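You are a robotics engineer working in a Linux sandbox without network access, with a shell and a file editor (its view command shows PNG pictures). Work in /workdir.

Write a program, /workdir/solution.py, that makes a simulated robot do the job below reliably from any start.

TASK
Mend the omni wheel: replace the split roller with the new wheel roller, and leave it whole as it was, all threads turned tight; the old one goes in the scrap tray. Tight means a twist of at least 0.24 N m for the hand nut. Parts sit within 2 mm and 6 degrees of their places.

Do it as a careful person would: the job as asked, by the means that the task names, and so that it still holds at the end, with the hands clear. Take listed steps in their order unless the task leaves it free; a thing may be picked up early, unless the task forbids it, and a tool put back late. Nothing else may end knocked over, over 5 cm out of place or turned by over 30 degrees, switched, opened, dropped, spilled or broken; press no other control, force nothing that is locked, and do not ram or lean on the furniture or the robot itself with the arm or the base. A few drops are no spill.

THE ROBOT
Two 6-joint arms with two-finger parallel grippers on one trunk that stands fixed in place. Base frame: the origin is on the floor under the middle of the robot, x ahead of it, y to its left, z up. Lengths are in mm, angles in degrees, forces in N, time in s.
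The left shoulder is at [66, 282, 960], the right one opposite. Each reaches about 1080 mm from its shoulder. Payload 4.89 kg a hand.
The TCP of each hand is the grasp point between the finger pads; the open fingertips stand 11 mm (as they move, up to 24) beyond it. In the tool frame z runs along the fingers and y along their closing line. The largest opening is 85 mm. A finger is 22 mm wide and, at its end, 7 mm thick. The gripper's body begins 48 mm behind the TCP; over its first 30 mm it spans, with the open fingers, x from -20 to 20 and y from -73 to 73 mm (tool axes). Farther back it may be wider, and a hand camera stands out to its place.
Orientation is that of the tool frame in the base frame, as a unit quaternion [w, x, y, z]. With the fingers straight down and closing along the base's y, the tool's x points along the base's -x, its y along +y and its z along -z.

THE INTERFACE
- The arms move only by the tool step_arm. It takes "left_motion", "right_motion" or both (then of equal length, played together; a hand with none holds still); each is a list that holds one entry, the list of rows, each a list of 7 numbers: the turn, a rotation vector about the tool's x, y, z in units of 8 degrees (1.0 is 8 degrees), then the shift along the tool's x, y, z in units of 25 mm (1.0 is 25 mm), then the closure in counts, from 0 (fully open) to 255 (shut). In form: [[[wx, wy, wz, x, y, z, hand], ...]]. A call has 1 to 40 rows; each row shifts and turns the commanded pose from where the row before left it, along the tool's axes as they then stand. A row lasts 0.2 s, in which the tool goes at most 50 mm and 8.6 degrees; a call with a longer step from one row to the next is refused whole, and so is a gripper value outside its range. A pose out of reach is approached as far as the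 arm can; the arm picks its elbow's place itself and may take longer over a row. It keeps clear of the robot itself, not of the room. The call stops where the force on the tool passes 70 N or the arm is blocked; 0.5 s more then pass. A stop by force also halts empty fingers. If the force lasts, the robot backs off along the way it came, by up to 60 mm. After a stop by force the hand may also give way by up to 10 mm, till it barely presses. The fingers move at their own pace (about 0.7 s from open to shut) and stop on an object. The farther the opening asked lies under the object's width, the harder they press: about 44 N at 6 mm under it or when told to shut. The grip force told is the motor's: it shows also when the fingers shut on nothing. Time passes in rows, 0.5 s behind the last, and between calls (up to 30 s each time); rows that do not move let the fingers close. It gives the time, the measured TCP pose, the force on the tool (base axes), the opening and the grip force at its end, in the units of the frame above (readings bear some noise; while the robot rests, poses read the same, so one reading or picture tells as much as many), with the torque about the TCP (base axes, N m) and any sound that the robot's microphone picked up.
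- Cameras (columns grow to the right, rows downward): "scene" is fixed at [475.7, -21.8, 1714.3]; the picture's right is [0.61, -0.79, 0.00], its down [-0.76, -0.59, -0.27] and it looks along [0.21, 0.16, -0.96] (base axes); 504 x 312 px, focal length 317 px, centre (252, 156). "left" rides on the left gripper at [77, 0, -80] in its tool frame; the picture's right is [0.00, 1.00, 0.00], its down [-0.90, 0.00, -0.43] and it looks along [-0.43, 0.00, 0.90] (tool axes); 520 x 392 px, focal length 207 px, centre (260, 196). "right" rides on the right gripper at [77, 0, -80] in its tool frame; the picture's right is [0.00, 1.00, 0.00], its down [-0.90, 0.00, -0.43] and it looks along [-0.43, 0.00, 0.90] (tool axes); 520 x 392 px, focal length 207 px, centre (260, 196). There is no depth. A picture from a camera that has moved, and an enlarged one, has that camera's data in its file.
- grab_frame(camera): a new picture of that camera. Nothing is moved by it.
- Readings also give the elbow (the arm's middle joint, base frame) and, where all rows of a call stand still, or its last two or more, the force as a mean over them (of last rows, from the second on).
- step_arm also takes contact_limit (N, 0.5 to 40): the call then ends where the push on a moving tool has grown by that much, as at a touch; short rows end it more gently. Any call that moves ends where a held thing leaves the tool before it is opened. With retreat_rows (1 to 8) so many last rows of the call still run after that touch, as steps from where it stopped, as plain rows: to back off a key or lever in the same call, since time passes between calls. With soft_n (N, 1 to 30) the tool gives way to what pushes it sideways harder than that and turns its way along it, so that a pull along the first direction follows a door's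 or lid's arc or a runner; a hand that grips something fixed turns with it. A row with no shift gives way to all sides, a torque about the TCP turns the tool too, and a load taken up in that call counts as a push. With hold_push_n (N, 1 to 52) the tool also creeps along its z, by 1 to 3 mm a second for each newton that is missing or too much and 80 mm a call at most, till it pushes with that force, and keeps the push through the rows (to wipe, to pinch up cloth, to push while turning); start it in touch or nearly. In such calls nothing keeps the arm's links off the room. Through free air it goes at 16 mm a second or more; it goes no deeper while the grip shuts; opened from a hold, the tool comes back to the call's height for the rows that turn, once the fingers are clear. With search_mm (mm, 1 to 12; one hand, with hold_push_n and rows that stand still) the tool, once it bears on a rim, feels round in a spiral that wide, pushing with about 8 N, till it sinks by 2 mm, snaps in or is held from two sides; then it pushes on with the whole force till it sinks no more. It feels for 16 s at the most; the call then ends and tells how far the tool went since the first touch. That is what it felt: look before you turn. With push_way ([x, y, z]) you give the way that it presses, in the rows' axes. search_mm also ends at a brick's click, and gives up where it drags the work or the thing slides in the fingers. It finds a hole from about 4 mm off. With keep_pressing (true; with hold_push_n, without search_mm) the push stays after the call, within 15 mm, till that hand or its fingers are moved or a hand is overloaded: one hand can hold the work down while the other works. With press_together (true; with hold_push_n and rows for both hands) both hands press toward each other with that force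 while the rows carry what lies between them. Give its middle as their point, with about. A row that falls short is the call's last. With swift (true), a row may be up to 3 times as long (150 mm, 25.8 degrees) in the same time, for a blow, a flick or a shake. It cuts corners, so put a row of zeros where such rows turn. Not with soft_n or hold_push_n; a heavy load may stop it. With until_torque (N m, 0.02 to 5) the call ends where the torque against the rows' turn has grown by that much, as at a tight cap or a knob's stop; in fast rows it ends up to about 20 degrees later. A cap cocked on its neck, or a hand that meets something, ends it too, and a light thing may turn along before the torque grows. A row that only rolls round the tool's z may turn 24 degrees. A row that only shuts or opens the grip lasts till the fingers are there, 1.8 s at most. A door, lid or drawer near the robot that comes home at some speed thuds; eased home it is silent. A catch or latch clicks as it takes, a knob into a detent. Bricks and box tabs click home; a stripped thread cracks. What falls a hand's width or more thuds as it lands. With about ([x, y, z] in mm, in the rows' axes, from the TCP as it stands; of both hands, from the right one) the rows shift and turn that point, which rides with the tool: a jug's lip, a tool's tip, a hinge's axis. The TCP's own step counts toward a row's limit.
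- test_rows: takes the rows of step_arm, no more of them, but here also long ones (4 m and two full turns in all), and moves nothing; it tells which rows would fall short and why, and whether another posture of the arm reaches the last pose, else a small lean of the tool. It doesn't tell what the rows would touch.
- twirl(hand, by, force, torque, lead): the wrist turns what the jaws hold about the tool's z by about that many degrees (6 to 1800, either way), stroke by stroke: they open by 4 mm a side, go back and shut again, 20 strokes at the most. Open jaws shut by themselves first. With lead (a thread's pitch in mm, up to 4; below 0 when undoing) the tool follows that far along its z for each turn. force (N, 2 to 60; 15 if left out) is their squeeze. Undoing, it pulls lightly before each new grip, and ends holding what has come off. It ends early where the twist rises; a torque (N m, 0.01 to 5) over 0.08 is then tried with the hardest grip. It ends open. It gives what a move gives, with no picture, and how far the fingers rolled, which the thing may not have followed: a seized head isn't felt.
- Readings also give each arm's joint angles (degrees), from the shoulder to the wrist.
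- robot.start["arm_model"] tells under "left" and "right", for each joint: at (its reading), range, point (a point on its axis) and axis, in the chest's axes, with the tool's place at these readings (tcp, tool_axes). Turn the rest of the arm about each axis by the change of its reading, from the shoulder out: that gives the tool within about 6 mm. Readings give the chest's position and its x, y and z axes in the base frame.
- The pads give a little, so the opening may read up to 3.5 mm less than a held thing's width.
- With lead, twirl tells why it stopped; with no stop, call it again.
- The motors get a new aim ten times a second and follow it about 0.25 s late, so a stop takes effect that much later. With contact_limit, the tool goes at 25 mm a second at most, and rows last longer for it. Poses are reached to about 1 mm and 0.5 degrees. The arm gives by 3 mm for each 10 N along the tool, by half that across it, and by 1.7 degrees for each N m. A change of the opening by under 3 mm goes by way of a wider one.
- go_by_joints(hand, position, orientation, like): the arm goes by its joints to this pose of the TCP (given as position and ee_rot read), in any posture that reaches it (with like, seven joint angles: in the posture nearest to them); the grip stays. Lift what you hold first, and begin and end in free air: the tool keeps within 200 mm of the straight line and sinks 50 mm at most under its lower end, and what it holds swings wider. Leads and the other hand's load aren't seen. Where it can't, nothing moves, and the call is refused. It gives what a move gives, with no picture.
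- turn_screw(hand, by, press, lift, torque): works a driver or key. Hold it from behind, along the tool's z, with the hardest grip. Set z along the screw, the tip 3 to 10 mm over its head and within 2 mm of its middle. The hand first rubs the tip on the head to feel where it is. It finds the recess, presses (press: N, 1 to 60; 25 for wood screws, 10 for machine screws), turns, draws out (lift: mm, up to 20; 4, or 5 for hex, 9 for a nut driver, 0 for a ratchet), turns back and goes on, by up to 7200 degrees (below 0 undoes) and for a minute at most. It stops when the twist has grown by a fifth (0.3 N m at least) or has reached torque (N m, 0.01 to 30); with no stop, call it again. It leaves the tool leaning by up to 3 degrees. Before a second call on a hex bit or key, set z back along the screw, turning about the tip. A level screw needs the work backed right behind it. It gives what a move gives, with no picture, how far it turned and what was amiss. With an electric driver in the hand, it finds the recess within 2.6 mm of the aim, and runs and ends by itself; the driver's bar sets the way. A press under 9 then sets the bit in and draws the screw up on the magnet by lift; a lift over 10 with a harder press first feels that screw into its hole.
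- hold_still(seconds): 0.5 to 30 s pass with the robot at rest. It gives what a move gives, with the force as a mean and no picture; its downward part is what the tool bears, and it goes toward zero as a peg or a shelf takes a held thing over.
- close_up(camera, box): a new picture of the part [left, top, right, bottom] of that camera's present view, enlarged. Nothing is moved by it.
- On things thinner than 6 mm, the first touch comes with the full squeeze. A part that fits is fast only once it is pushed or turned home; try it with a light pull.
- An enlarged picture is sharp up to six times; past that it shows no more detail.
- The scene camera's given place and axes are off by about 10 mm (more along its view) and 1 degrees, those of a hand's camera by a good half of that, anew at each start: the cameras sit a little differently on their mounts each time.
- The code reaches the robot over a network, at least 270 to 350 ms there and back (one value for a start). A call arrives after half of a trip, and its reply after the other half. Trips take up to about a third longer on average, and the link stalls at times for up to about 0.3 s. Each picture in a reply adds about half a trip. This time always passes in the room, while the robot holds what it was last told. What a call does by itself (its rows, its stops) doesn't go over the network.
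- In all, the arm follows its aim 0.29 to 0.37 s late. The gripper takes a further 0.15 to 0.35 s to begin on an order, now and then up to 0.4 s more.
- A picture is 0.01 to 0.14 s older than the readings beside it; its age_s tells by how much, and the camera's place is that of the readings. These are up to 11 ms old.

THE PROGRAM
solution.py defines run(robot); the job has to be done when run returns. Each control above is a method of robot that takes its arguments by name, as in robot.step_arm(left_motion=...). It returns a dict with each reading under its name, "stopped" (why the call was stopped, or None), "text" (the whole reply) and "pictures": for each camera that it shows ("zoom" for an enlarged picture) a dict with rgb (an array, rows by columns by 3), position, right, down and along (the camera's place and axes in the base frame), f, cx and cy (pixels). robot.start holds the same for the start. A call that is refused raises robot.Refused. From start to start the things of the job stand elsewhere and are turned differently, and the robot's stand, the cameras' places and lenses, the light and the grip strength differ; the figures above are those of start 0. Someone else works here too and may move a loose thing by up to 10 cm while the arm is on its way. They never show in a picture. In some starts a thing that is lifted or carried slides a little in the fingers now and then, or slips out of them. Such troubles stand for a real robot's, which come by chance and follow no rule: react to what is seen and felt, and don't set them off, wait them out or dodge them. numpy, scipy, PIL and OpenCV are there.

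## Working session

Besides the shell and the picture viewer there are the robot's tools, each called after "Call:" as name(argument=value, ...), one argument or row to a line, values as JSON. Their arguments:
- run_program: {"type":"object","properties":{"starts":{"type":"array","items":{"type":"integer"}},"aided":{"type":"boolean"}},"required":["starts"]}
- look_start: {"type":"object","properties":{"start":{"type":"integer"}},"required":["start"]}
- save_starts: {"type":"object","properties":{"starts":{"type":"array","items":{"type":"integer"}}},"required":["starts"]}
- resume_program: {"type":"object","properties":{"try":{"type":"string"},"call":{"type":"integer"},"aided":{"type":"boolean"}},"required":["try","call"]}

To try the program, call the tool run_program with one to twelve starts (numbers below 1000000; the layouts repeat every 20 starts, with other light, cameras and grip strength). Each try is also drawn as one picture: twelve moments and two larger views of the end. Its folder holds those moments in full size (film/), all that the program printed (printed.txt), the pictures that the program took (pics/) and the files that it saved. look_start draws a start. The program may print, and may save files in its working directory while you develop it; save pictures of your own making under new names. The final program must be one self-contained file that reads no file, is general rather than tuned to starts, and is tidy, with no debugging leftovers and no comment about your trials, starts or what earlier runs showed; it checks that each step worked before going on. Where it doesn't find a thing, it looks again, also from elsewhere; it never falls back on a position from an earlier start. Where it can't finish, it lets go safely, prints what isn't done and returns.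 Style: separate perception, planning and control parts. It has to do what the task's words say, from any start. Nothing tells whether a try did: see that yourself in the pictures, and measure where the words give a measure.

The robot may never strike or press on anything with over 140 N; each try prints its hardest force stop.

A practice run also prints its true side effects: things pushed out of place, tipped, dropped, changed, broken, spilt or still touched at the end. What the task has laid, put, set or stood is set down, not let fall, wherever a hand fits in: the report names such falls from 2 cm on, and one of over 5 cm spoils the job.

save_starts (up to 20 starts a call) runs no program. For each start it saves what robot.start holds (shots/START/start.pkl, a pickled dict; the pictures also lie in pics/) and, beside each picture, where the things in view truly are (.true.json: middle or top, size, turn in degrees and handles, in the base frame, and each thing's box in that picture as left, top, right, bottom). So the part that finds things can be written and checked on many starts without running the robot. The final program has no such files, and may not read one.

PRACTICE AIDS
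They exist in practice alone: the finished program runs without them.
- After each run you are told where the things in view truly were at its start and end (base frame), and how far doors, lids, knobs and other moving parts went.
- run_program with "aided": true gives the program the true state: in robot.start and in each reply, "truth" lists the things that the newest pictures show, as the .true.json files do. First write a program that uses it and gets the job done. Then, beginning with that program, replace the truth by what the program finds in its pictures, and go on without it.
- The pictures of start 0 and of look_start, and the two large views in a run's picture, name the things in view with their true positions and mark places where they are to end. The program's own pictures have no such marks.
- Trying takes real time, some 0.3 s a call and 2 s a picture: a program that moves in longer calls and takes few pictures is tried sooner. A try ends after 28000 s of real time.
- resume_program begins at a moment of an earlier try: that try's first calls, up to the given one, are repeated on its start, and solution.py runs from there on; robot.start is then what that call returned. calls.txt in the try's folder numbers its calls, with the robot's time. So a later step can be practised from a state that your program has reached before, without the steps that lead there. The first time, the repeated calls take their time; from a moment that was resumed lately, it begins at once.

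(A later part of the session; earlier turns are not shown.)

View /workdir/v/scenes0.png

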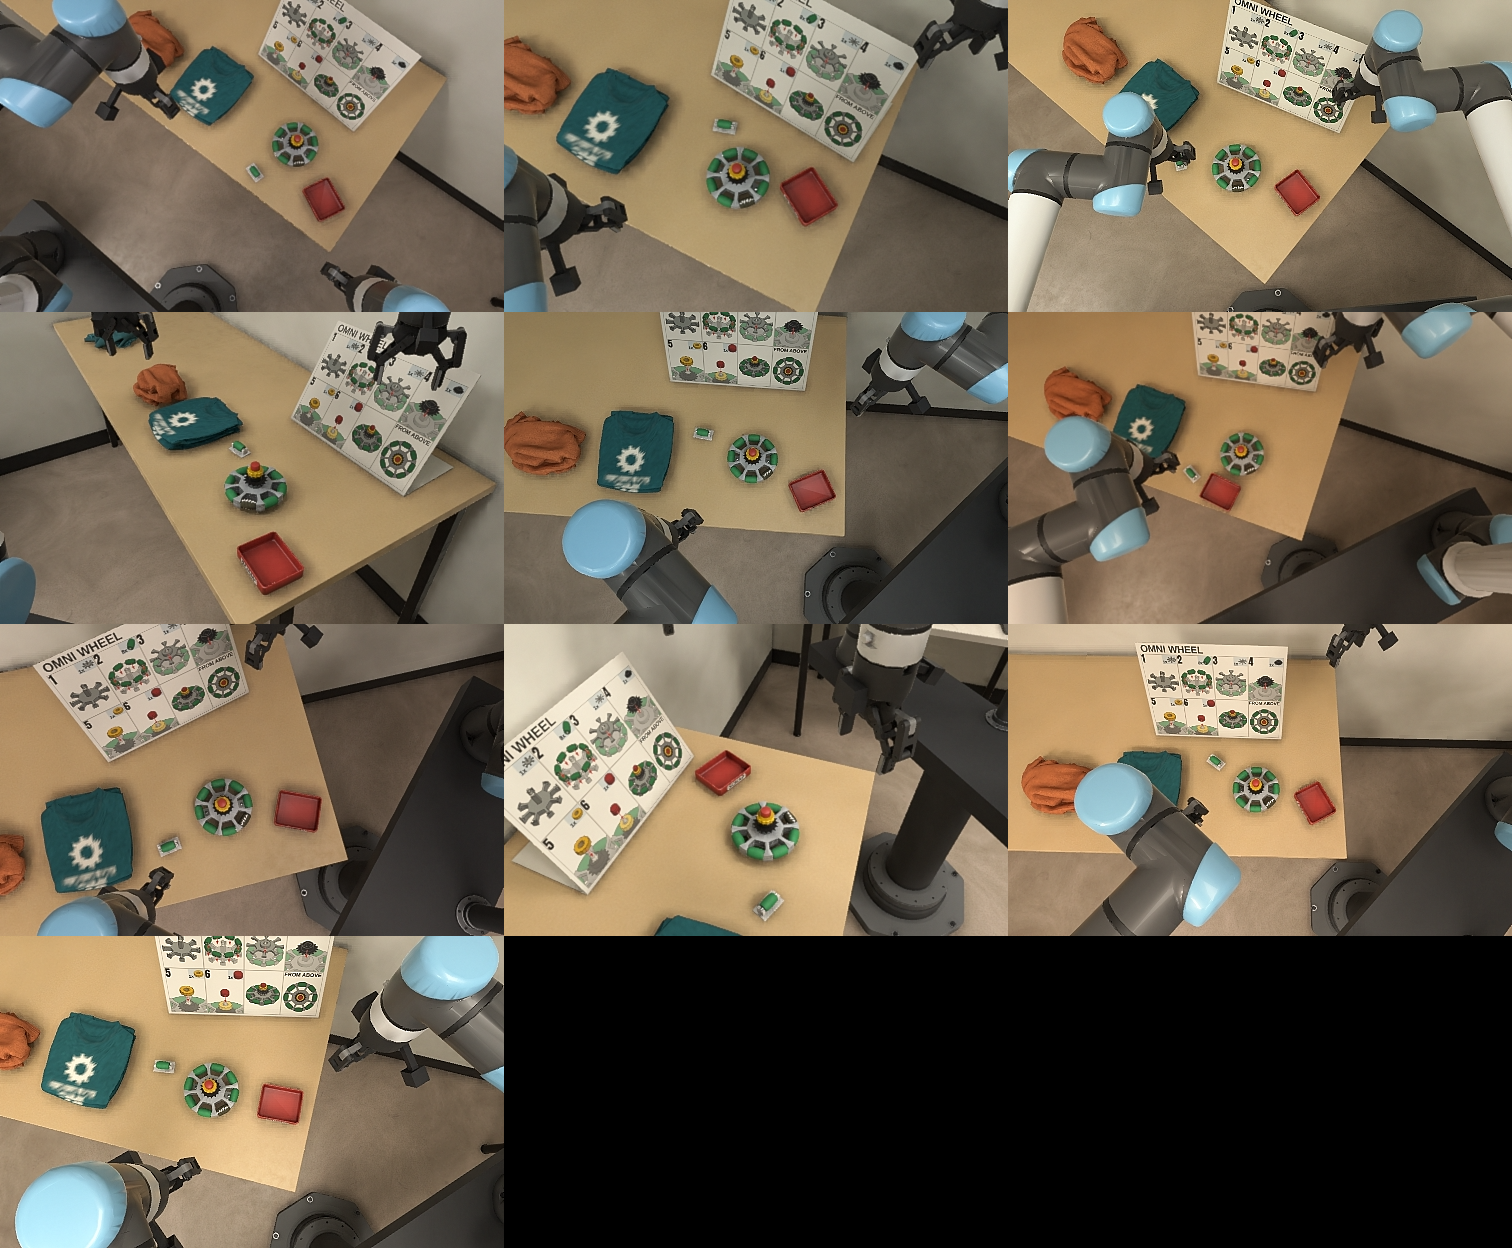

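View /workdir/v/scenes1.png

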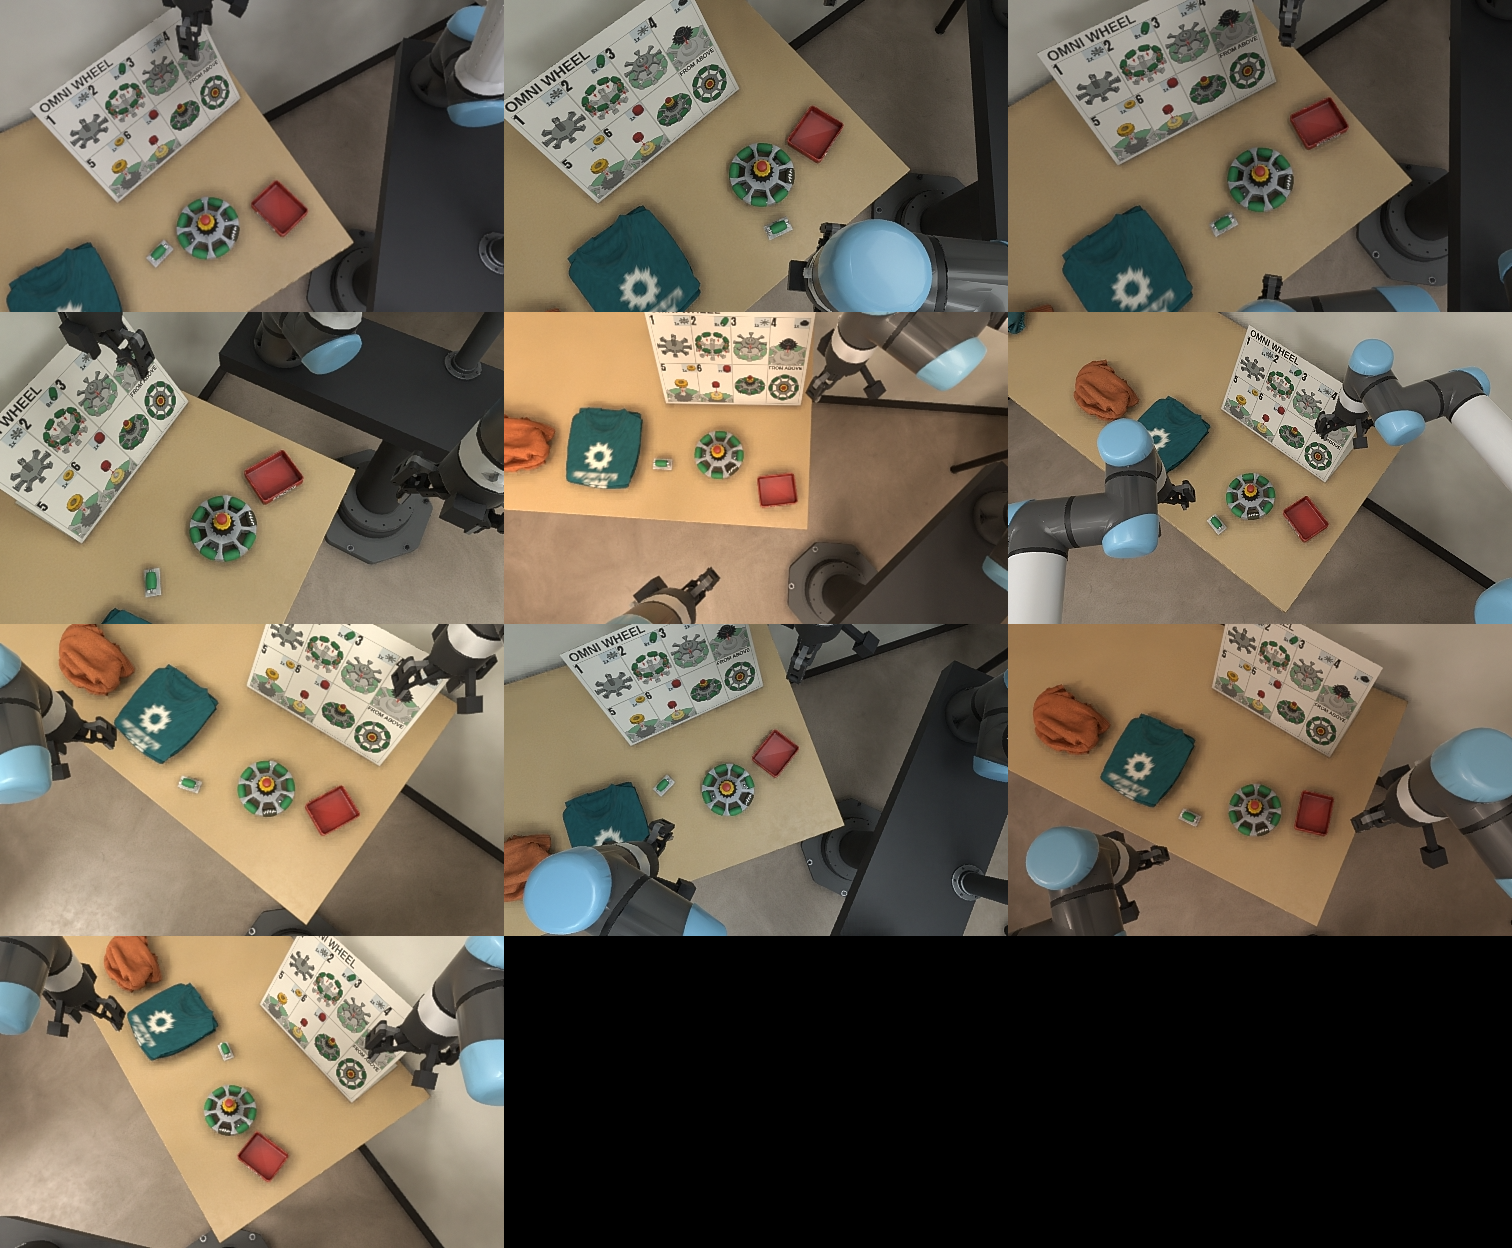

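```bash
cd /workdir; cat > lib0.py <<'E'
import numpy as np, pickle, json
from scipy.spatial.transform import Rotation as Rot
from PIL import Image
def quat2R(q): return Rot.from_quat([q[1],q[2],q[3],q[0]]).as_matrix()
def R2quat(R):
    q=Rot.from_matrix(R).as_quat(); return [float(q[3]),float(q[0]),float(q[1]),float(q[2])]
def Rz(d): return Rot.from_euler('z',d,degrees=True).as_matrix()
def Ry(d): return Rot.from_euler('y',d,degrees=True).as_matrix()
def Rx(d): return Rot.from_euler('x',d,degrees=True).as_matrix()
DOWN=np.diag([-1.,1.,-1.])
def down(yaw=0,pitch=0): return Rz(yaw)@DOWN@Ry(pitch)
class Arm:
    def __init__(s,robot,side):
        s.r=robot; s.side=side; s.take(robot.start); s.grip=0
    def take(s,o):
        s.o=o; s.p=np.array(o[s.side+'_position']); s.R=quat2R(o[s.side+'_ee_rot']); return o
    def rows(s,p,R,step=40,ang=8,grip=None,n=None):
        if grip is not None: s.grip=grip
        rv=Rot.from_matrix(s.R.T@R).as_rotvec(degrees=True)
        d=np.array(p,float)-s.p
        n=n or max(1,int(np.ceil(max(np.linalg.norm(d)/step,np.linalg.norm(rv)/ang))))
        Rc=s.R.copy(); out=[]
        for i in range(n):
            out.append([*map(float,rv/n/8),*map(float,Rc.T@d/n/25),s.grip])
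            Rc=Rc@Rot.from_rotvec(rv/n,degrees=True).as_matrix()
        return out
    def step(s,rows,**k):
        return s.take(s.r.step_arm(**{s.side+'_motion':[rows]},**k))
    def go(s,p,R=None,step=40,ang=8,grip=None,**k):
        R=s.R if R is None else R
        rows=s.rows(p,R,step,ang,grip)
        for i in range(0,len(rows),40):
            o=s.step(rows[i:i+40],**k)
            if o['stopped']: print('stopped',o['stopped']); break
        return o
def save(name,pic):
    Image.fromarray(pic['rgb']).save(name+'.png')
    pickle.dump(pic,open(name+'.pkl','wb'))
def find(o,name):
    return [t for t in o['truth'] if t['name']==name] if isinstance(o['truth'],list) else o['truth']
E
cat > main.py <<'E'
def run(robot):
    print(type(robot.start['truth']), str(robot.start['truth'])[:600])
    a=Arm(robot,'right')
    C=np.array([686,14,0.])
    o=robot.close_up(camera='scene',box=[200,0,420,165]); save('leaf',o['pictures']['zoom']); print(o['text'])
    o=a.go([600,-150,1050],down(0))
    print(o['text'],o['pictures'].keys())
    o=a.go([700,-60,1000],down(-50,-25))
    o=robot.grab_frame(camera='right'); save('leaf2',o['pictures']['right'])
    o=robot.close_up(camera='right',box=[130,60,390,256]); save('leaf3',o['pictures']['zoom'])
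    for i,(yaw,pitch,z,back) in enumerate([(0,0,870,0),(0,25,870,-60),(45,-30,850,40),(-45,-20,850,50),(0,-45,830,70)]):
        a.go(a.p+[0,0,50])
        o=a.go(C+[0,0,z]+Rz(yaw)@[-back,0,0],down(yaw,pitch))
        print(o['text'])
        o=robot.grab_frame(camera='right'); save(f'w{i}',o['pictures']['right'])
        o=robot.close_up(camera='right',box=[130,60,390,256]); save(f'z{i}',o['pictures']['zoom'])
E
cat lib0.py main.py > solution.py; python3 -c "
from lib0 import *
print(down(0,-25).round(2))"
```

```text
[[-0.91  0.    0.42]
 [ 0.    1.    0.  ]
 [-0.42  0.   -0.91]]
```

Call:
run_program(
  starts=[1],
  aided=true,
)

```text
start 1: the program ran to its end; ended at 33 s after 25 calls; force stops 0; side effects: none; picture: runs/002_start1/film.png
truly, at the start (base frame, mm): wheel roller middle [642.0, -30.0, 764.0], turned -45.0 degrees; wheel roller middle [686.0, -48.0, 764.0], turned 0.0 degrees; wheel roller middle [730.0, -30.0, 764.0], turned 45.0 degrees; wheel roller middle [748.0, 14.0, 764.0], turned 90.0 degrees; wheel roller middle [730.0, 58.0, 764.0], turned 135.0 degrees; wheel roller middle [686.0, 76.0, 764.0], turned 180.0 degrees; wheel roller middle [642.0, 58.0, 764.0], turned -135.0 degrees; wheel roller middle [827.0, 3.0, 757.0], turned -120.0 degrees; wheel cover middle [686.0, 14.0, 776.0], turned -135.0 degrees; drive sprocket middle [686.0, 14.0, 793.0], turned -135.0 degrees; hand nut middle [686.0, 14.0, 808.0], turned -135.0 degrees; hub cap middle [686.0, 14.0, 824.0], turned -135.0 degrees; split roller middle [624.0, 14.0, 764.0], turned -90.0 degrees; omni scrap top [595.0, -122.0, 744.0], turned -169.0 degrees; wheel leaflet middle [866.0, -207.0, 873.0], turned -144.0 degrees; wheel hub middle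 [686.0, 14.0, 789.0], turned -135.0 degrees
truly, at the end (base frame, mm): wheel roller middle [642.0, -30.0, 764.0], turned -45.0 degrees; wheel roller middle [686.0, -48.0, 764.0], turned 0.0 degrees; wheel roller middle [730.0, -30.0, 764.0], turned 45.0 degrees; wheel roller middle [748.0, 14.0, 764.0], turned 90.0 degrees; wheel roller middle [730.0, 58.0, 764.0], turned 135.0 degrees; wheel roller middle [686.0, 76.0, 764.0], turned 180.0 degrees; wheel roller middle [642.0, 58.0, 764.0], turned -135.0 degrees; wheel roller middle [827.0, 3.0, 757.0], turned -120.0 degrees; wheel cover middle [686.0, 14.0, 776.0], turned -135.0 degrees; drive sprocket middle [686.0, 14.0, 793.0], turned -135.0 degrees; hand nut middle [686.0, 14.0, 808.0], turned -135.0 degrees; hub cap middle [686.0, 14.0, 824.0], turned -135.0 degrees; split roller middle [624.0, 14.0, 764.0], turned -90.0 degrees; omni scrap top [595.0, -122.0, 744.0], turned -169.0 degrees; wheel hub middle [686.0, 14.0, 789.0], turned -135.0 degrees; scrap tray middle [595.0, -122.0, 753.0], turned -169.0 degrees
, 77.2, 0.0, 1.6, 55.3, 81.7, 18.6]
right_elbow: [446.7, -270.8, 1054.4]
right joints allow a turn about the tool's z of: [150.0, -190.0]
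chest position: [-0.1, 0.2, 960.1]
chest axes: [[1.0, 0.0, 0.0001], [0.0, 1.0, -0.0001], [-0.0001, 0.0001, 1.0]]
time: 20.9
left_position: [575.7, 272.9, 1055.1]
left_ee_rot: [0.0, 0.0, 1.0, 0.0]
left_ft_force: [0.1, 0.1, 0.6]
left_ft_torque: [0.02, 0.0, 0.03]
left_width: 85.2
left_gripper_force: 0.0
left_joint angles: [1.4, 4.9, 0.0, 97.8, 102.7, 90.0, 1.4]
left_elbow: [96.4, 412.1, 1384.5]
right_position: [659.3, -14.5, 849.0]
right_ee_rot: [0.239, -0.369, 0.893, 0.096]
right_ft_force: [0.1, -0.6, -0.4]
right_ft_torque: [0.02, 0.02, -0.03]
right_width: 85.3
right_gripper_force: 0.1
right_joint angles: [19.2, 35.0, 0.0, 103.9, 166.4, 77.7, -22.7]
right_elbow: [287.2, -332.6, 1306.0]
right joints allow a turn about the tool's z of: [190.0, -150.0]
chest position: [0.0, 0.0, 960.1]
chest axes: [[1.0, -0.0001, -0.0001], [0.0001, 1.0, 0.0001], [0.0001, -0.0001, 1.0]]
time: 26.9
left_position: [575.7, 273.1, 1055.1]
left_ee_rot: [0.0, 0.0, 1.0, 0.0]
left_ft_force: [0.8, 0.1, -0.1]
left_ft_torque: [0.01, -0.04, 0.03]
left_width: 85.2
left_gripper_force: 0.0
left_joint angles: [1.4, 4.9, 0.0, 97.8, 102.7, 90.0, 1.4]
left_elbow: [96.4, 412.1, 1384.5]
right_position: [652.1, 51.0, 852.1]
right_ee_rot: [0.164, 0.377, 0.909, -0.068]
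right_ft_force: [0.0, 0.3, -0.2]
right_ft_torque: [0.01, 0.0, 0.01]
right_width: 85.3
right_gripper_force: 0.1
right_joint angles: [34.6, 44.4, 0.0, 74.8, 123.1, 110.0, 78.9]
right_elbow: [301.1, -244.7, 1261.8]
right joints allow a turn about the tool's z of: [90.0, -250.0]
chest position: [0.0, 0.1, 960.1]
chest axes: [[1.0, 0.0, 0.0], [0.0, 1.0, 0.0], [0.0, 0.0, 1.0]]
time: 32.0
left_position: [575.6, 273.1, 1055.1]
left_ee_rot: [0.0, 0.0, 1.0, 0.0]
left_ft_force: [0.2, -0.1, -0.6]
left_ft_torque: [-0.01, 0.01, -0.04]
left_width: 85.2
left_gripper_force: 0.0
left_joint angles: [1.4, 4.9, 0.0, 97.8, 102.7, 90.0, 1.4]
left_elbow: [96.4, 412.1, 1384.5]
right_position: [618.3, 14.8, 830.5]
right_ee_rot: [0.383, 0.002, 0.924, 0.003]
right_ft_force: [0.6, 0.7, 0.5]
right_ft_torque: [0.02, -0.01, -0.01]
right_width: 85.3
right_gripper_force: 0.1
right_joint angles: [35.0, 42.4, 0.0, 106.6, 188.4, 113.8, 26.6]
right_elbow: [292.9, -249.5, 1274.3]
right joints allow a turn about the tool's z of: [140.0, -200.0]
chest position: [0.0, 0.1, 960.1]
chest axes: [[1.0, 0.0, 0.0], [0.0, 1.0, 0.0], [0.0, 0.0, 1.0]]
```

```bash
cd /workdir; ls -R runs/002_start1 | head -80; head -c 2500 runs/002_start1/printed.txt; cat runs/002_start1/calls.txt
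```

```text
runs/002_start1:
calls.txt
film
film.png
leaf.pkl
leaf.png
leaf2.pkl
leaf2.png
leaf3.pkl
leaf3.png
pics
printed.txt
solution.py
w0.pkl
w0.png
w1.pkl
w1.png
w2.pkl
w2.png
w3.pkl
w3.png
w4.pkl
w4.png
z0.pkl
z0.png
z1.pkl
z1.png
z2.pkl
z2.png
z3.pkl
z3.png
z4.pkl
z4.png

runs/002_start1/film:
00_0s.png
01_5s.png
02_5s.png
03_11s.png
04_16s.png
05_16s.png
06_22s.png
07_22s.png
08_27s.png
09_32s.png
10_32s.png
11_33s.png

runs/002_start1/pics:
000_left.json
000_left.png
000_right.json
000_right.png
000_scene.json
000_scene.png
001_zoom.json
001_zoom.png
005_right.json
005_right.png
006_zoom.json
006_zoom.png
010_right.json
010_right.png
011_zoom.json
011_zoom.png
014_right.json
014_right.png
015_zoom.json
015_zoom.png
019_right.json
019_right.png
020_zoom.json
020_zoom.png
025_right.json
025_right.png
026_zoom.json
026_zoom.png
030_right.json
030_right.png
031_zoom.json
<class 'list'> [{'name': 'wheel roller', 'centre': [642.0, -30.0, 764.0], 'size': [44.0, 22.0, 22.0], 'yaw': -45.0, 'tilt': 0, 'foot_top_z': [753.0, 775.0]}, {'name': 'wheel roller', 'centre': [686.0, -48.0, 764.0], 'size': [44.0, 22.0, 22.0], 'yaw': 0.0, 'tilt': 0, 'foot_top_z': [753.0, 775.0]}, {'name': 'wheel roller', 'centre': [730.0, -30.0, 764.0], 'size': [44.0, 22.0, 22.0], 'yaw': 45.0, 'tilt': 0, 'foot_top_z': [753.0, 775.0]}, {'name': 'wheel roller', 'centre': [748.0, 14.0, 764.0], 'size': [44.0, 22.0, 22.0], 'yaw': 90.0, 'tilt': 0, 'foot_top_z': [753.0, 775.0]}, {'name': 'wheel roller', 'centre': [
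1.89 times; it has an f, cx and cy of its own
time: 2.7
left_position: [575.7, 273.1, 1055.0]
left_ee_rot: [0.0, 0.0, 1.0, 0.0]
left_ft_force: [-0.4, 0.0, 0.4]
left_ft_torque: [-0.03, 0.01, -0.01]
left_width: 85.2
left_gripper_force: 0.1
left_joint angles: [1.4, 4.9, 0.0, 97.8, 102.7, 90.0, 1.4]
left_elbow: [96.4, 412.1, 1384.5]
right_position: [597.4, -150.5, 1049.8]
right_ee_rot: [0.0, 0.0, 1.0, -0.002]
right_ft_force: [-0.2, -0.1, -0.7]
right_ft_torque: [0.03, 0.0, -0.01]
right_width: 85.3
right_gripper_force: 0.0
right_joint angles: [13.8, 14.0, 0.0, 87.9, 101.8, 90.2, 13.8]
right_elbow: [159.6, -388.5, 1373.5]
right joints allow a turn about the tool's z of: [160.0, -180.0]
chest position: [0.0, 0.1, 960.1]
chest axes: [[1.0, 0.0001, 0.0], [-0.0001, 1.0, 0.0], [0.0, 0.0, 1.0]] dict_keys([])
time: 10.6
left_position: [575.5, 273.1, 1055.2]
left_ee_rot: [0.0, 0.0, 1.0, 0.0]
left_ft_force: [0.4, 0.0, 0.5]
left_ft_torque: [0.0, -0.03, 0.01]
left_width: 85.2
left_gripper_force: 0.0
left_joint angles: [1.4, 4.9, 0.0, 97.8, 102.7, 90.0, 1.4]
left_elbow: [96.4, 412.1, 1384.5]
right_position: [687.8, 12.5, 869.9]
right_ee_rot: [-0.001, 0.0, 1.0, -0.002]
right_ft_force: [-0.2, -0.2, 0.6]
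right_ft_torque: [-0.02, 0.0, 0.03]
right_width: 85.3
right_gripper_force: 0.2
right_joint angles: [24.5, 43.4, 0.0, 70.2, 113.4, 90.1, 24.4]
right_elbow: [321.3, -294.3, 1268.8]
right joints allow a turn about the tool's z of: [150.0, -200.0]
chest position: [-0.1, 0.1, 960.1]
chest axes: [[1.0, 0.0, 0.0001], [0.0, 1.0, 0.0], [-0.0001, 0.0, 1.0]]
time: 15.2
left_position: [575.6, 273.2, 1055.2]
left_ee_rot: [0.0, 0.0, 1.0, 0.0]
left_ft_force: [-0.2, -0.8, 1.3]
left_ft_torque: [0.02, -0.04, 0.01]
left_width: 85.2
left_gripper_force: 0.0
left_joint angles: [1.4, 4.9, 0.0, 97.8, 102.8, 90.0, 1.4]
left_elbow: [96.4, 412.1, 1384.5]
right_position: [747.3, 13.7, 870.7]
right_ee_1 0.2 s close_up
2 2.7 s step_arm
3 5.3 s step_arm
4 5.9 s grab_frame
5 6.6 s close_up
6 8.2 s step_arm
7 10.6 s step_arm
8 10.9 s grab_frame
9 11.7 s close_up
10 13.4 s step_arm
11 15.2 s step_arm
12 15.6 s grab_frame
13 16.2 s close_up
14 18.0 s step_arm
15 20.9 s step_arm
16 21.2 s grab_frame
17 21.8 s close_up
18 23.5 s step_arm
19 26.9 s step_arm
20 27.3 s grab_frame
21 27.9 s close_up
22 29.6 s step_arm
23 32.0 s step_arm
24 32.4 s grab_frame
25 33.1 s close_up
```

View /workdir/runs/002_start1/film.png

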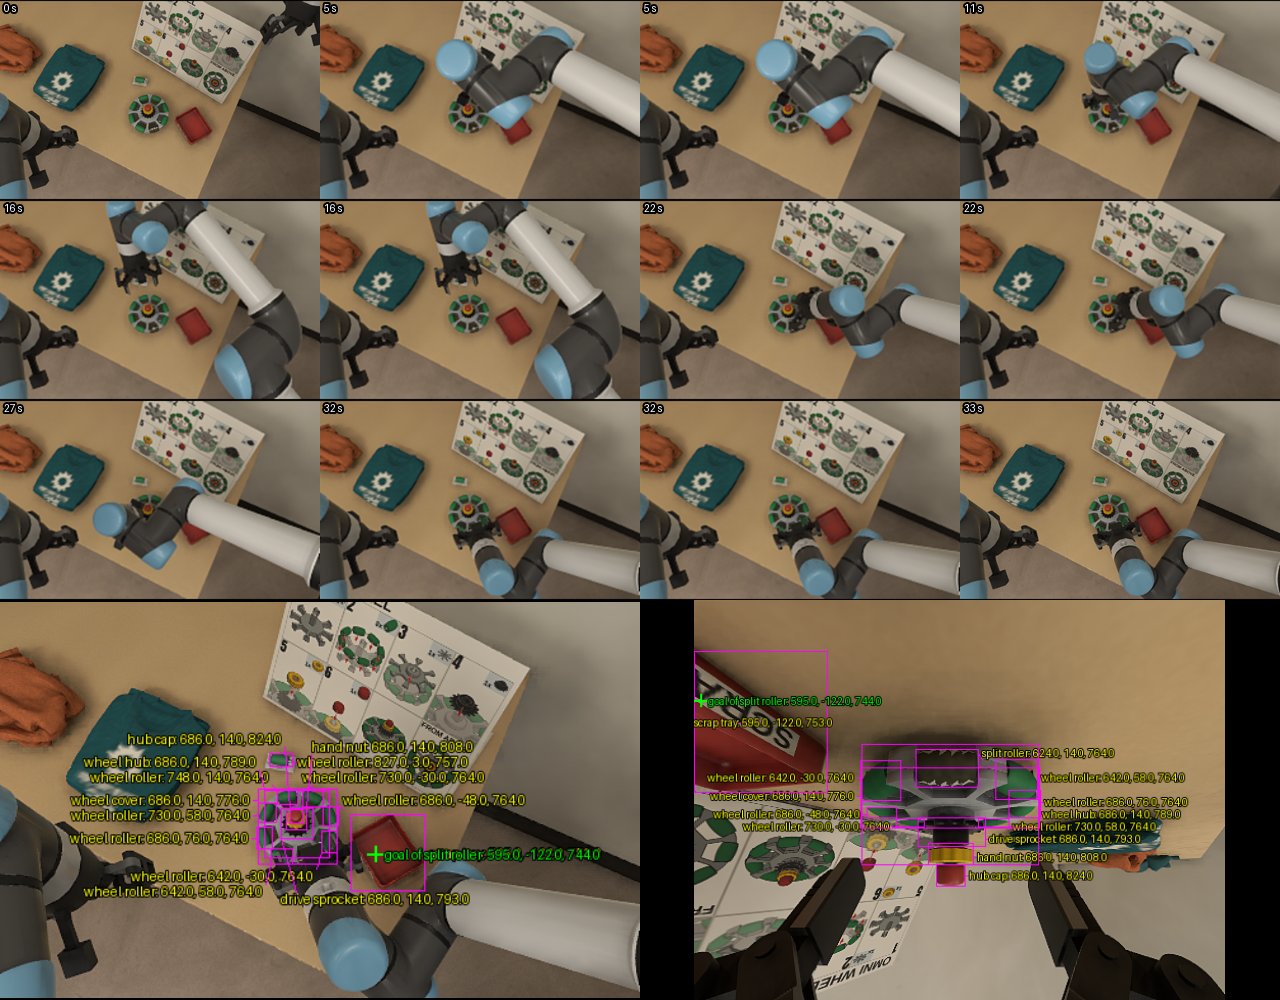

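```bash
cd /workdir; cat > mont.py <<'E'
import sys
from PIL import Image, ImageDraw
# mont.py out cols scale [rot] files...
out=sys.argv[1]; cols=int(sys.argv[2]); sc=float(sys.argv[3]); fs=sys.argv[4:]
rot=False
if fs[0]=='rot': rot=True; fs=fs[1:]
ims=[Image.open(f).convert('RGB') for f in fs]
if rot: ims=[i.rotate(180) for i in ims]
ims=[i.resize((int(i.width*sc),int(i.height*sc)),Image.LANCZOS) for i in ims]
w=max(i.width for i in ims); h=max(i.height for i in ims)
W=Image.new('RGB',(w*cols,h*((len(ims)+cols-1)//cols)))
for k,i in enumerate(ims):
    ImageDraw.Draw(i).text((3,3),'/'.join(fs[k].split('/')[-2:]),fill=(255,255,0))
    W.paste(i,((k%cols)*w,(k//cols)*h))
W.save(out); print(W.size)
E
cd runs/002_start1; python3 ../../mont.py ../../v/a.png 2 1.5 rot leaf2.png leaf3.png; python3 ../../mont.py ../../v/b.png 3 1.1 rot z0.png z1.png z2.png z3.png z4.png w0.png; python3 ../../mont.py ../../v/c.png 1 2.5 leaf.png
```

```text
(1560, 588)
(1716, 862)
(1260, 780)
```

View /workdir/v/a.png

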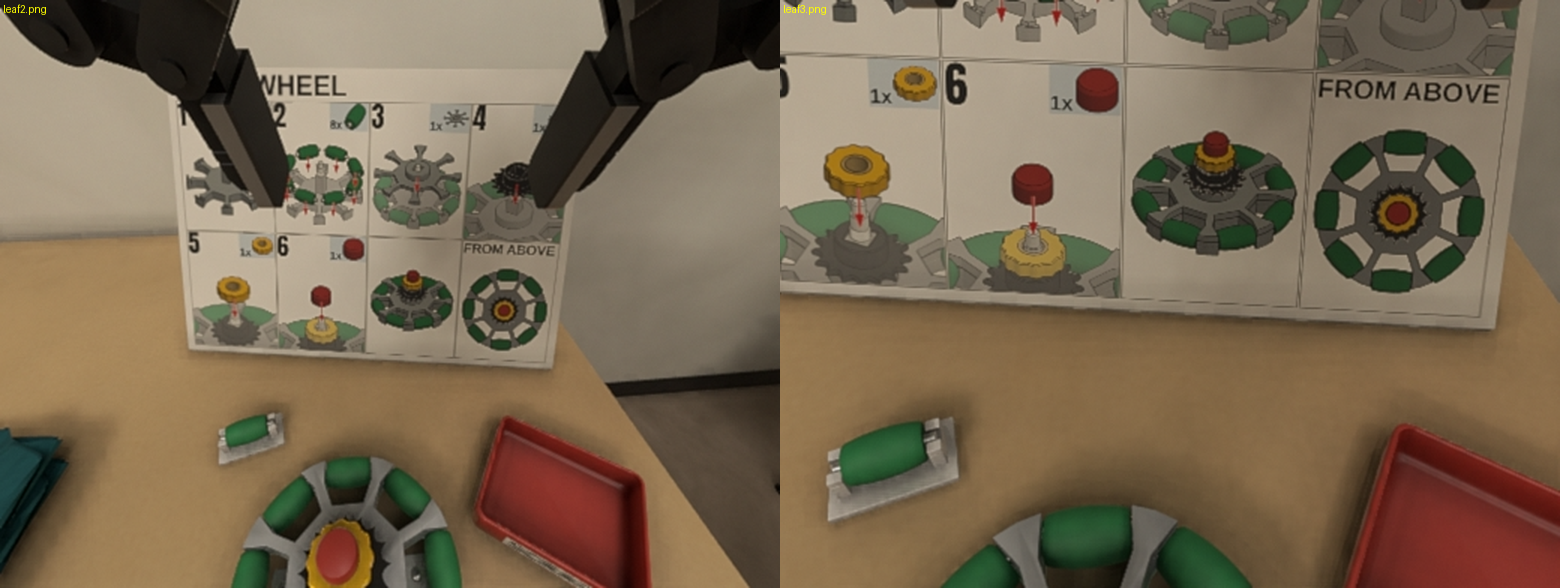

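View /workdir/v/b.png

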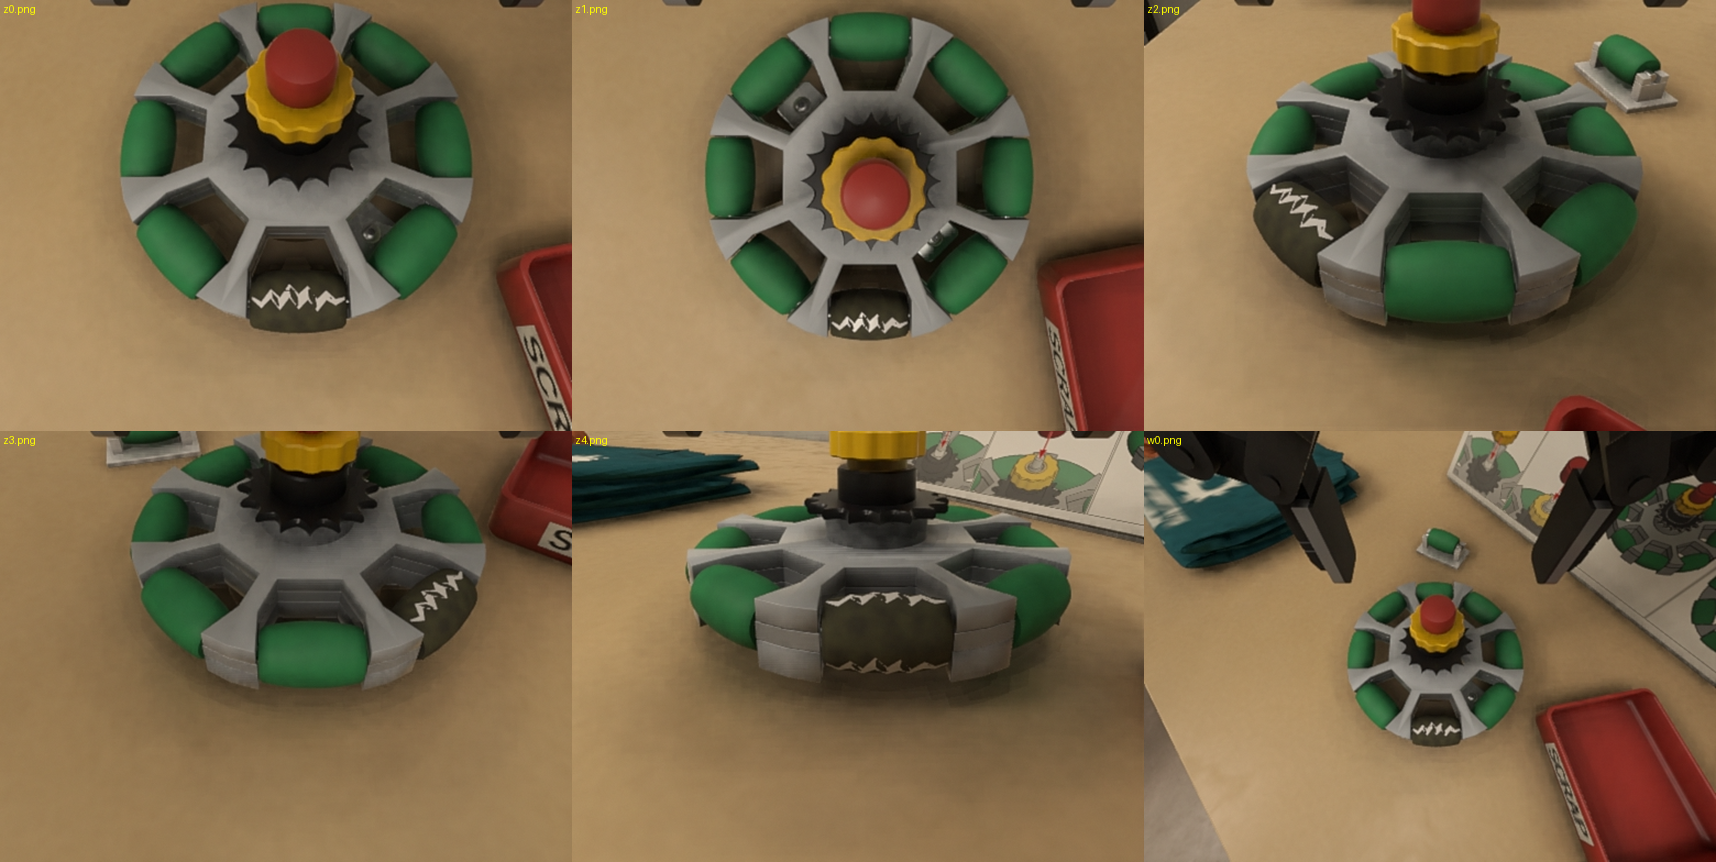

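View /workdir/v/c.png

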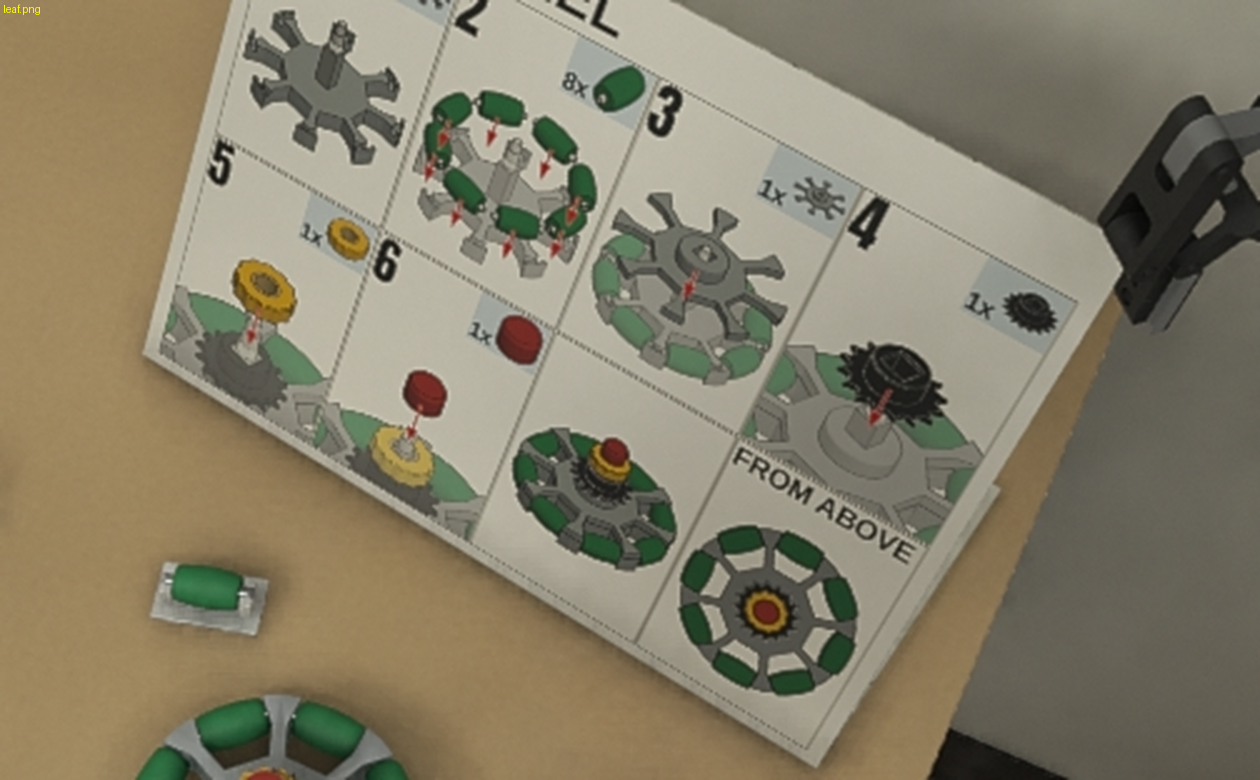

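```bash
cd /workdir; cat >> lib0.py <<'E'
def brief(a,tag=''):
    o=a.o; s=a.side
    extra=[l for l in o['text'].split('\n') if not l.startswith(('left_','right_','chest','time','right joints','left joints'))]
    e=Rot.from_matrix(a.R@DOWN.T).as_euler('xyz',degrees=True)
    print(f"[{tag}] t={o['time']} p={a.p} e={e.round(2)} F={o[s+'_ft_force']} T={o[s+'_ft_torque']} w={o[s+'_width']} g={o[s+'_gripper_force']} stop={o['stopped']}",*extra)
def truth(o,names):
    for t in o.get('truth',[]):
        if t['name'] in names: print('      ',t['name'],t.get('centre'),t['yaw'],t.get('tilt'),t.get('foot_top_z'))
E
cat > main.py <<'E'
def run(robot):
    a=Arm(robot,'left')
    C=np.array([686,14,0.])
    a.go([760,-80,960],down(-54,-25)); brief(a,'leaf')
    for i,b in enumerate([[130,100,260,300],[200,100,330,300],[260,100,390,300]]):
        o=robot.close_up(camera='left',box=b); save(f'leaf{i}',o['pictures']['zoom'])
    o=robot.grab_frame(camera='left'); save('leaf',o['pictures']['left'])
    a.go(C+[0,0,900],down(-45)); brief(a,'above')
    for i in range(2):
        a.step([[0,0,0,0,0,0,0]]); brief(a,'zero')
    a.take(robot.hold_still(seconds=1)); brief(a,'hold')
    a.go(C+[0,0,900],down(-45)); brief(a,'above')
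    a.go(C+[0,0,900],down(-45)); brief(a,'above')
    for g in (50,100,150,200,230,255):
        a.step([[0,0,0,0,0,0,g]]); brief(a,f'g{g}')
        o=robot.grab_frame(camera='left'); save(f'g{g}',o['pictures']['left'])
    # touch the top of the cap
    a.go(C+[0,0,865],down(-45),grip=255); brief(a,'above')
    a.go(C+[0,0,835],down(-45),step=1,contact_limit=3); brief(a,'touch cap')
    a.take(robot.hold_still(seconds=1)); brief(a,'hold')
    a.go(C+[0,0,900],down(-45)); brief(a,'above')
    a.go(C+[-100,100,900],down(-45)); brief(a,'above')
    a.go(C+[-100,100,775],down(-45)); brief(a,'above')
    a.go(C+[-100,100,745],down(-45),step=1,contact_limit=3); brief(a,'touch table')
    a.take(robot.hold_still(seconds=1)); brief(a,'hold')
    for g in (170,85,0):
        a.go(C+[-100,100,775],down(-45),grip=g); brief(a,'above')
        a.step([[0,0,0,0,0,0,g]]*3)
        a.go(C+[-100,100,740],down(-45),step=1,contact_limit=3); brief(a,'touch table')
        a.take(robot.hold_still(seconds=1)); brief(a,'hold')
    a.go(C+[-100,100,900],down(-45)); brief(a,'above')
E
cat lib0.py main.py > solution.py
```

```text
(no output)
```

Call:
run_program(
  starts=[1],
  aided=true,
)

```text
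start 1: the program ran to its end; ended at 77 s after 44 calls; force stops 0; side effects: none; picture: runs/003_start1/film.png
truly, at the start (base frame, mm): wheel roller middle [642.0, -30.0, 764.0], turned -45.0 degrees; wheel roller middle [686.0, -48.0, 764.0], turned 0.0 degrees; wheel roller middle [730.0, -30.0, 764.0], turned 45.0 degrees; wheel roller middle [748.0, 14.0, 764.0], turned 90.0 degrees; wheel roller middle [730.0, 58.0, 764.0], turned 135.0 degrees; wheel roller middle [686.0, 76.0, 764.0], turned 180.0 degrees; wheel roller middle [642.0, 58.0, 764.0], turned -135.0 degrees; wheel roller middle [827.0, 3.0, 757.0], turned -120.0 degrees; wheel cover middle [686.0, 14.0, 776.0], turned -135.0 degrees; drive sprocket middle [686.0, 14.0, 793.0], turned -135.0 degrees; hand nut middle [686.0, 14.0, 808.0], turned -135.0 degrees; hub cap middle [686.0, 14.0, 824.0], turned -135.0 degrees; split roller middle [624.0, 14.0, 764.0], turned -90.0 degrees; omni scrap top [595.0, -122.0, 744.0], turned -169.0 degrees; wheel leaflet middle [866.0, -207.0, 873.0], turned -144.0 degrees; wheel hub middle [686.0, 14.0, 789.0], turned -135.0 degrees
truly, at the end (base frame, mm): wheel roller middle [642.0, -30.0, 764.0], turned -45.0 degrees; wheel roller middle [686.0, -48.0, 764.0], turned 0.0 degrees; wheel roller middle [730.0, -30.0, 764.0], turned 45.0 degrees; wheel roller middle [748.0, 14.0, 764.0], turned 90.0 degrees; wheel roller middle [730.0, 58.0, 764.0], turned 135.0 degrees; wheel roller middle [686.0, 76.0, 764.0], turned 180.0 degrees; wheel roller middle [642.0, 58.0, 764.0], turned -135.0 degrees; wheel roller middle [827.0, 3.0, 757.0], turned -120.0 degrees; wheel cover middle [686.0, 14.0, 776.0], turned -135.0 degrees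; drive sprocket middle [686.0, 14.0, 793.0], turned -135.0 degrees; hand nut middle [686.0, 14.0, 808.0], turned -135.0 degrees; hub cap middle [686.0, 14.0, 824.0], turned -135.0 degrees; split roller middle [624.0, 14.0, 764.0], turned -90.0 degrees; omni scrap top [595.0, -122.0, 744.0], turned -169.0 degrees; wheel hub middle [686.0, 14.0, 789.0], turned -135.0 degrees; scrap tray middle [595.0, -122.0, 753.0], turned -169.0 degrees
able] t=51.2 p=[586.9 113.8 764. ] e=[ -0.24   0.27 -45.28] F=[0.8, 0.2, 0.3] T=[0.01, 0.01, 0.01] w=28.0 g=0.2 stop=stopped in row 13 (left hand): the force on the tool changed by as much as was asked; the commanded pose now lies on the row's line, as far along as the tool got stopped in row 13 (left hand): the force on the tool changed by as much as was asked; the commanded pose now lies on the row's line, as far along as the tool got
[hold] t=53.1 p=[586.9 113.8 764. ] e=[ -0.24   0.27 -45.28] F=[-0.5, -0.5, 1.0] T=[-0.03, 0.0, -0.01] w=28.0 g=0.0 stop=None
[above] t=55.0 p=[586.  113.  774.1] e=[-2.000e-02 -2.600e-01 -4.477e+01] F=[0.8, -0.4, -0.1] T=[0.01, 0.04, -0.03] w=57.1 g=0.0 stop=None
stopped stopped in row 18 (left hand): the force on the tool changed by as much as was asked; the commanded pose now lies on the row's line, as far along as the tool got
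[touch table] t=61.1 p=[586.1 114.  759.5] e=[-2.000e-02 -2.600e-01 -4.477e+01] F=[-0.3, -0.8, 0.7] T=[0.01, 0.01, 0.06] w=57.1 g=0.1 stop=stopped in row 18 (left hand): the force on the tool changed by as much as was asked; the commanded pose now lies on the row's line, as far along as the tool got stopped in row 18 (left hand): the force on the tool changed by as much as was asked; the commanded pose now lies on the row's line, as far along as the tool got
[hold] t=62.9 p=[586.1 113.9 759.5] e=[-2.000e-02 -2.600e-01 -4.477e+01] F=[0.6, 0.8, 0.1] T=[-0.03, 0.03, -0.03] w=57.1 g=0.0 stop=None
[above] t=64.8 p=[585.6 114.2 774.6] e=[  0.33   0.39 -45.28] F=[0.1, -0.1, -0.8] T=[0.03, 0.02, 0.0] w=84.7 g=0.0 stop=None
stopped stopped in row 27 (left hand): the force on the tool changed by as much as was asked; the commanded pose now lies on the row's line, as far along as the tool got
[touch table] t=72.6 p=[586.  113.9 751. ] e=[-4.000e-02  1.100e-01 -4.477e+01] F=[-1.1, 0.4, 0.3] T=[0.01, -0.04, 0.01] w=84.7 g=0.3 stop=stopped in row 27 (left hand): the force on the tool changed by as much as was asked; the commanded pose now lies on the row's line, as far along as the tool got stopped in row 27 (left hand): the force on the tool changed by as much as was asked; the commanded pose now lies on the row's line, as far along as the tool got
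[hold] t=74.4 p=[586.1 113.9 751.1] e=[-4.000e-02  1.100e-01 -4.477e+01] F=[-0.5, 0.2, 0.5] T=[-0.02, 0.01, -0.01] w=84.7 g=0.2 stop=None
[above] t=76.2 p=[585.6 115.6 900.9] e=[  0.13  -0.32 -45.28] F=[-0.6, -0.6, -0.5] T=[-0.01, -0.04, 0.0] w=84.7 g=0.0 stop=None
```

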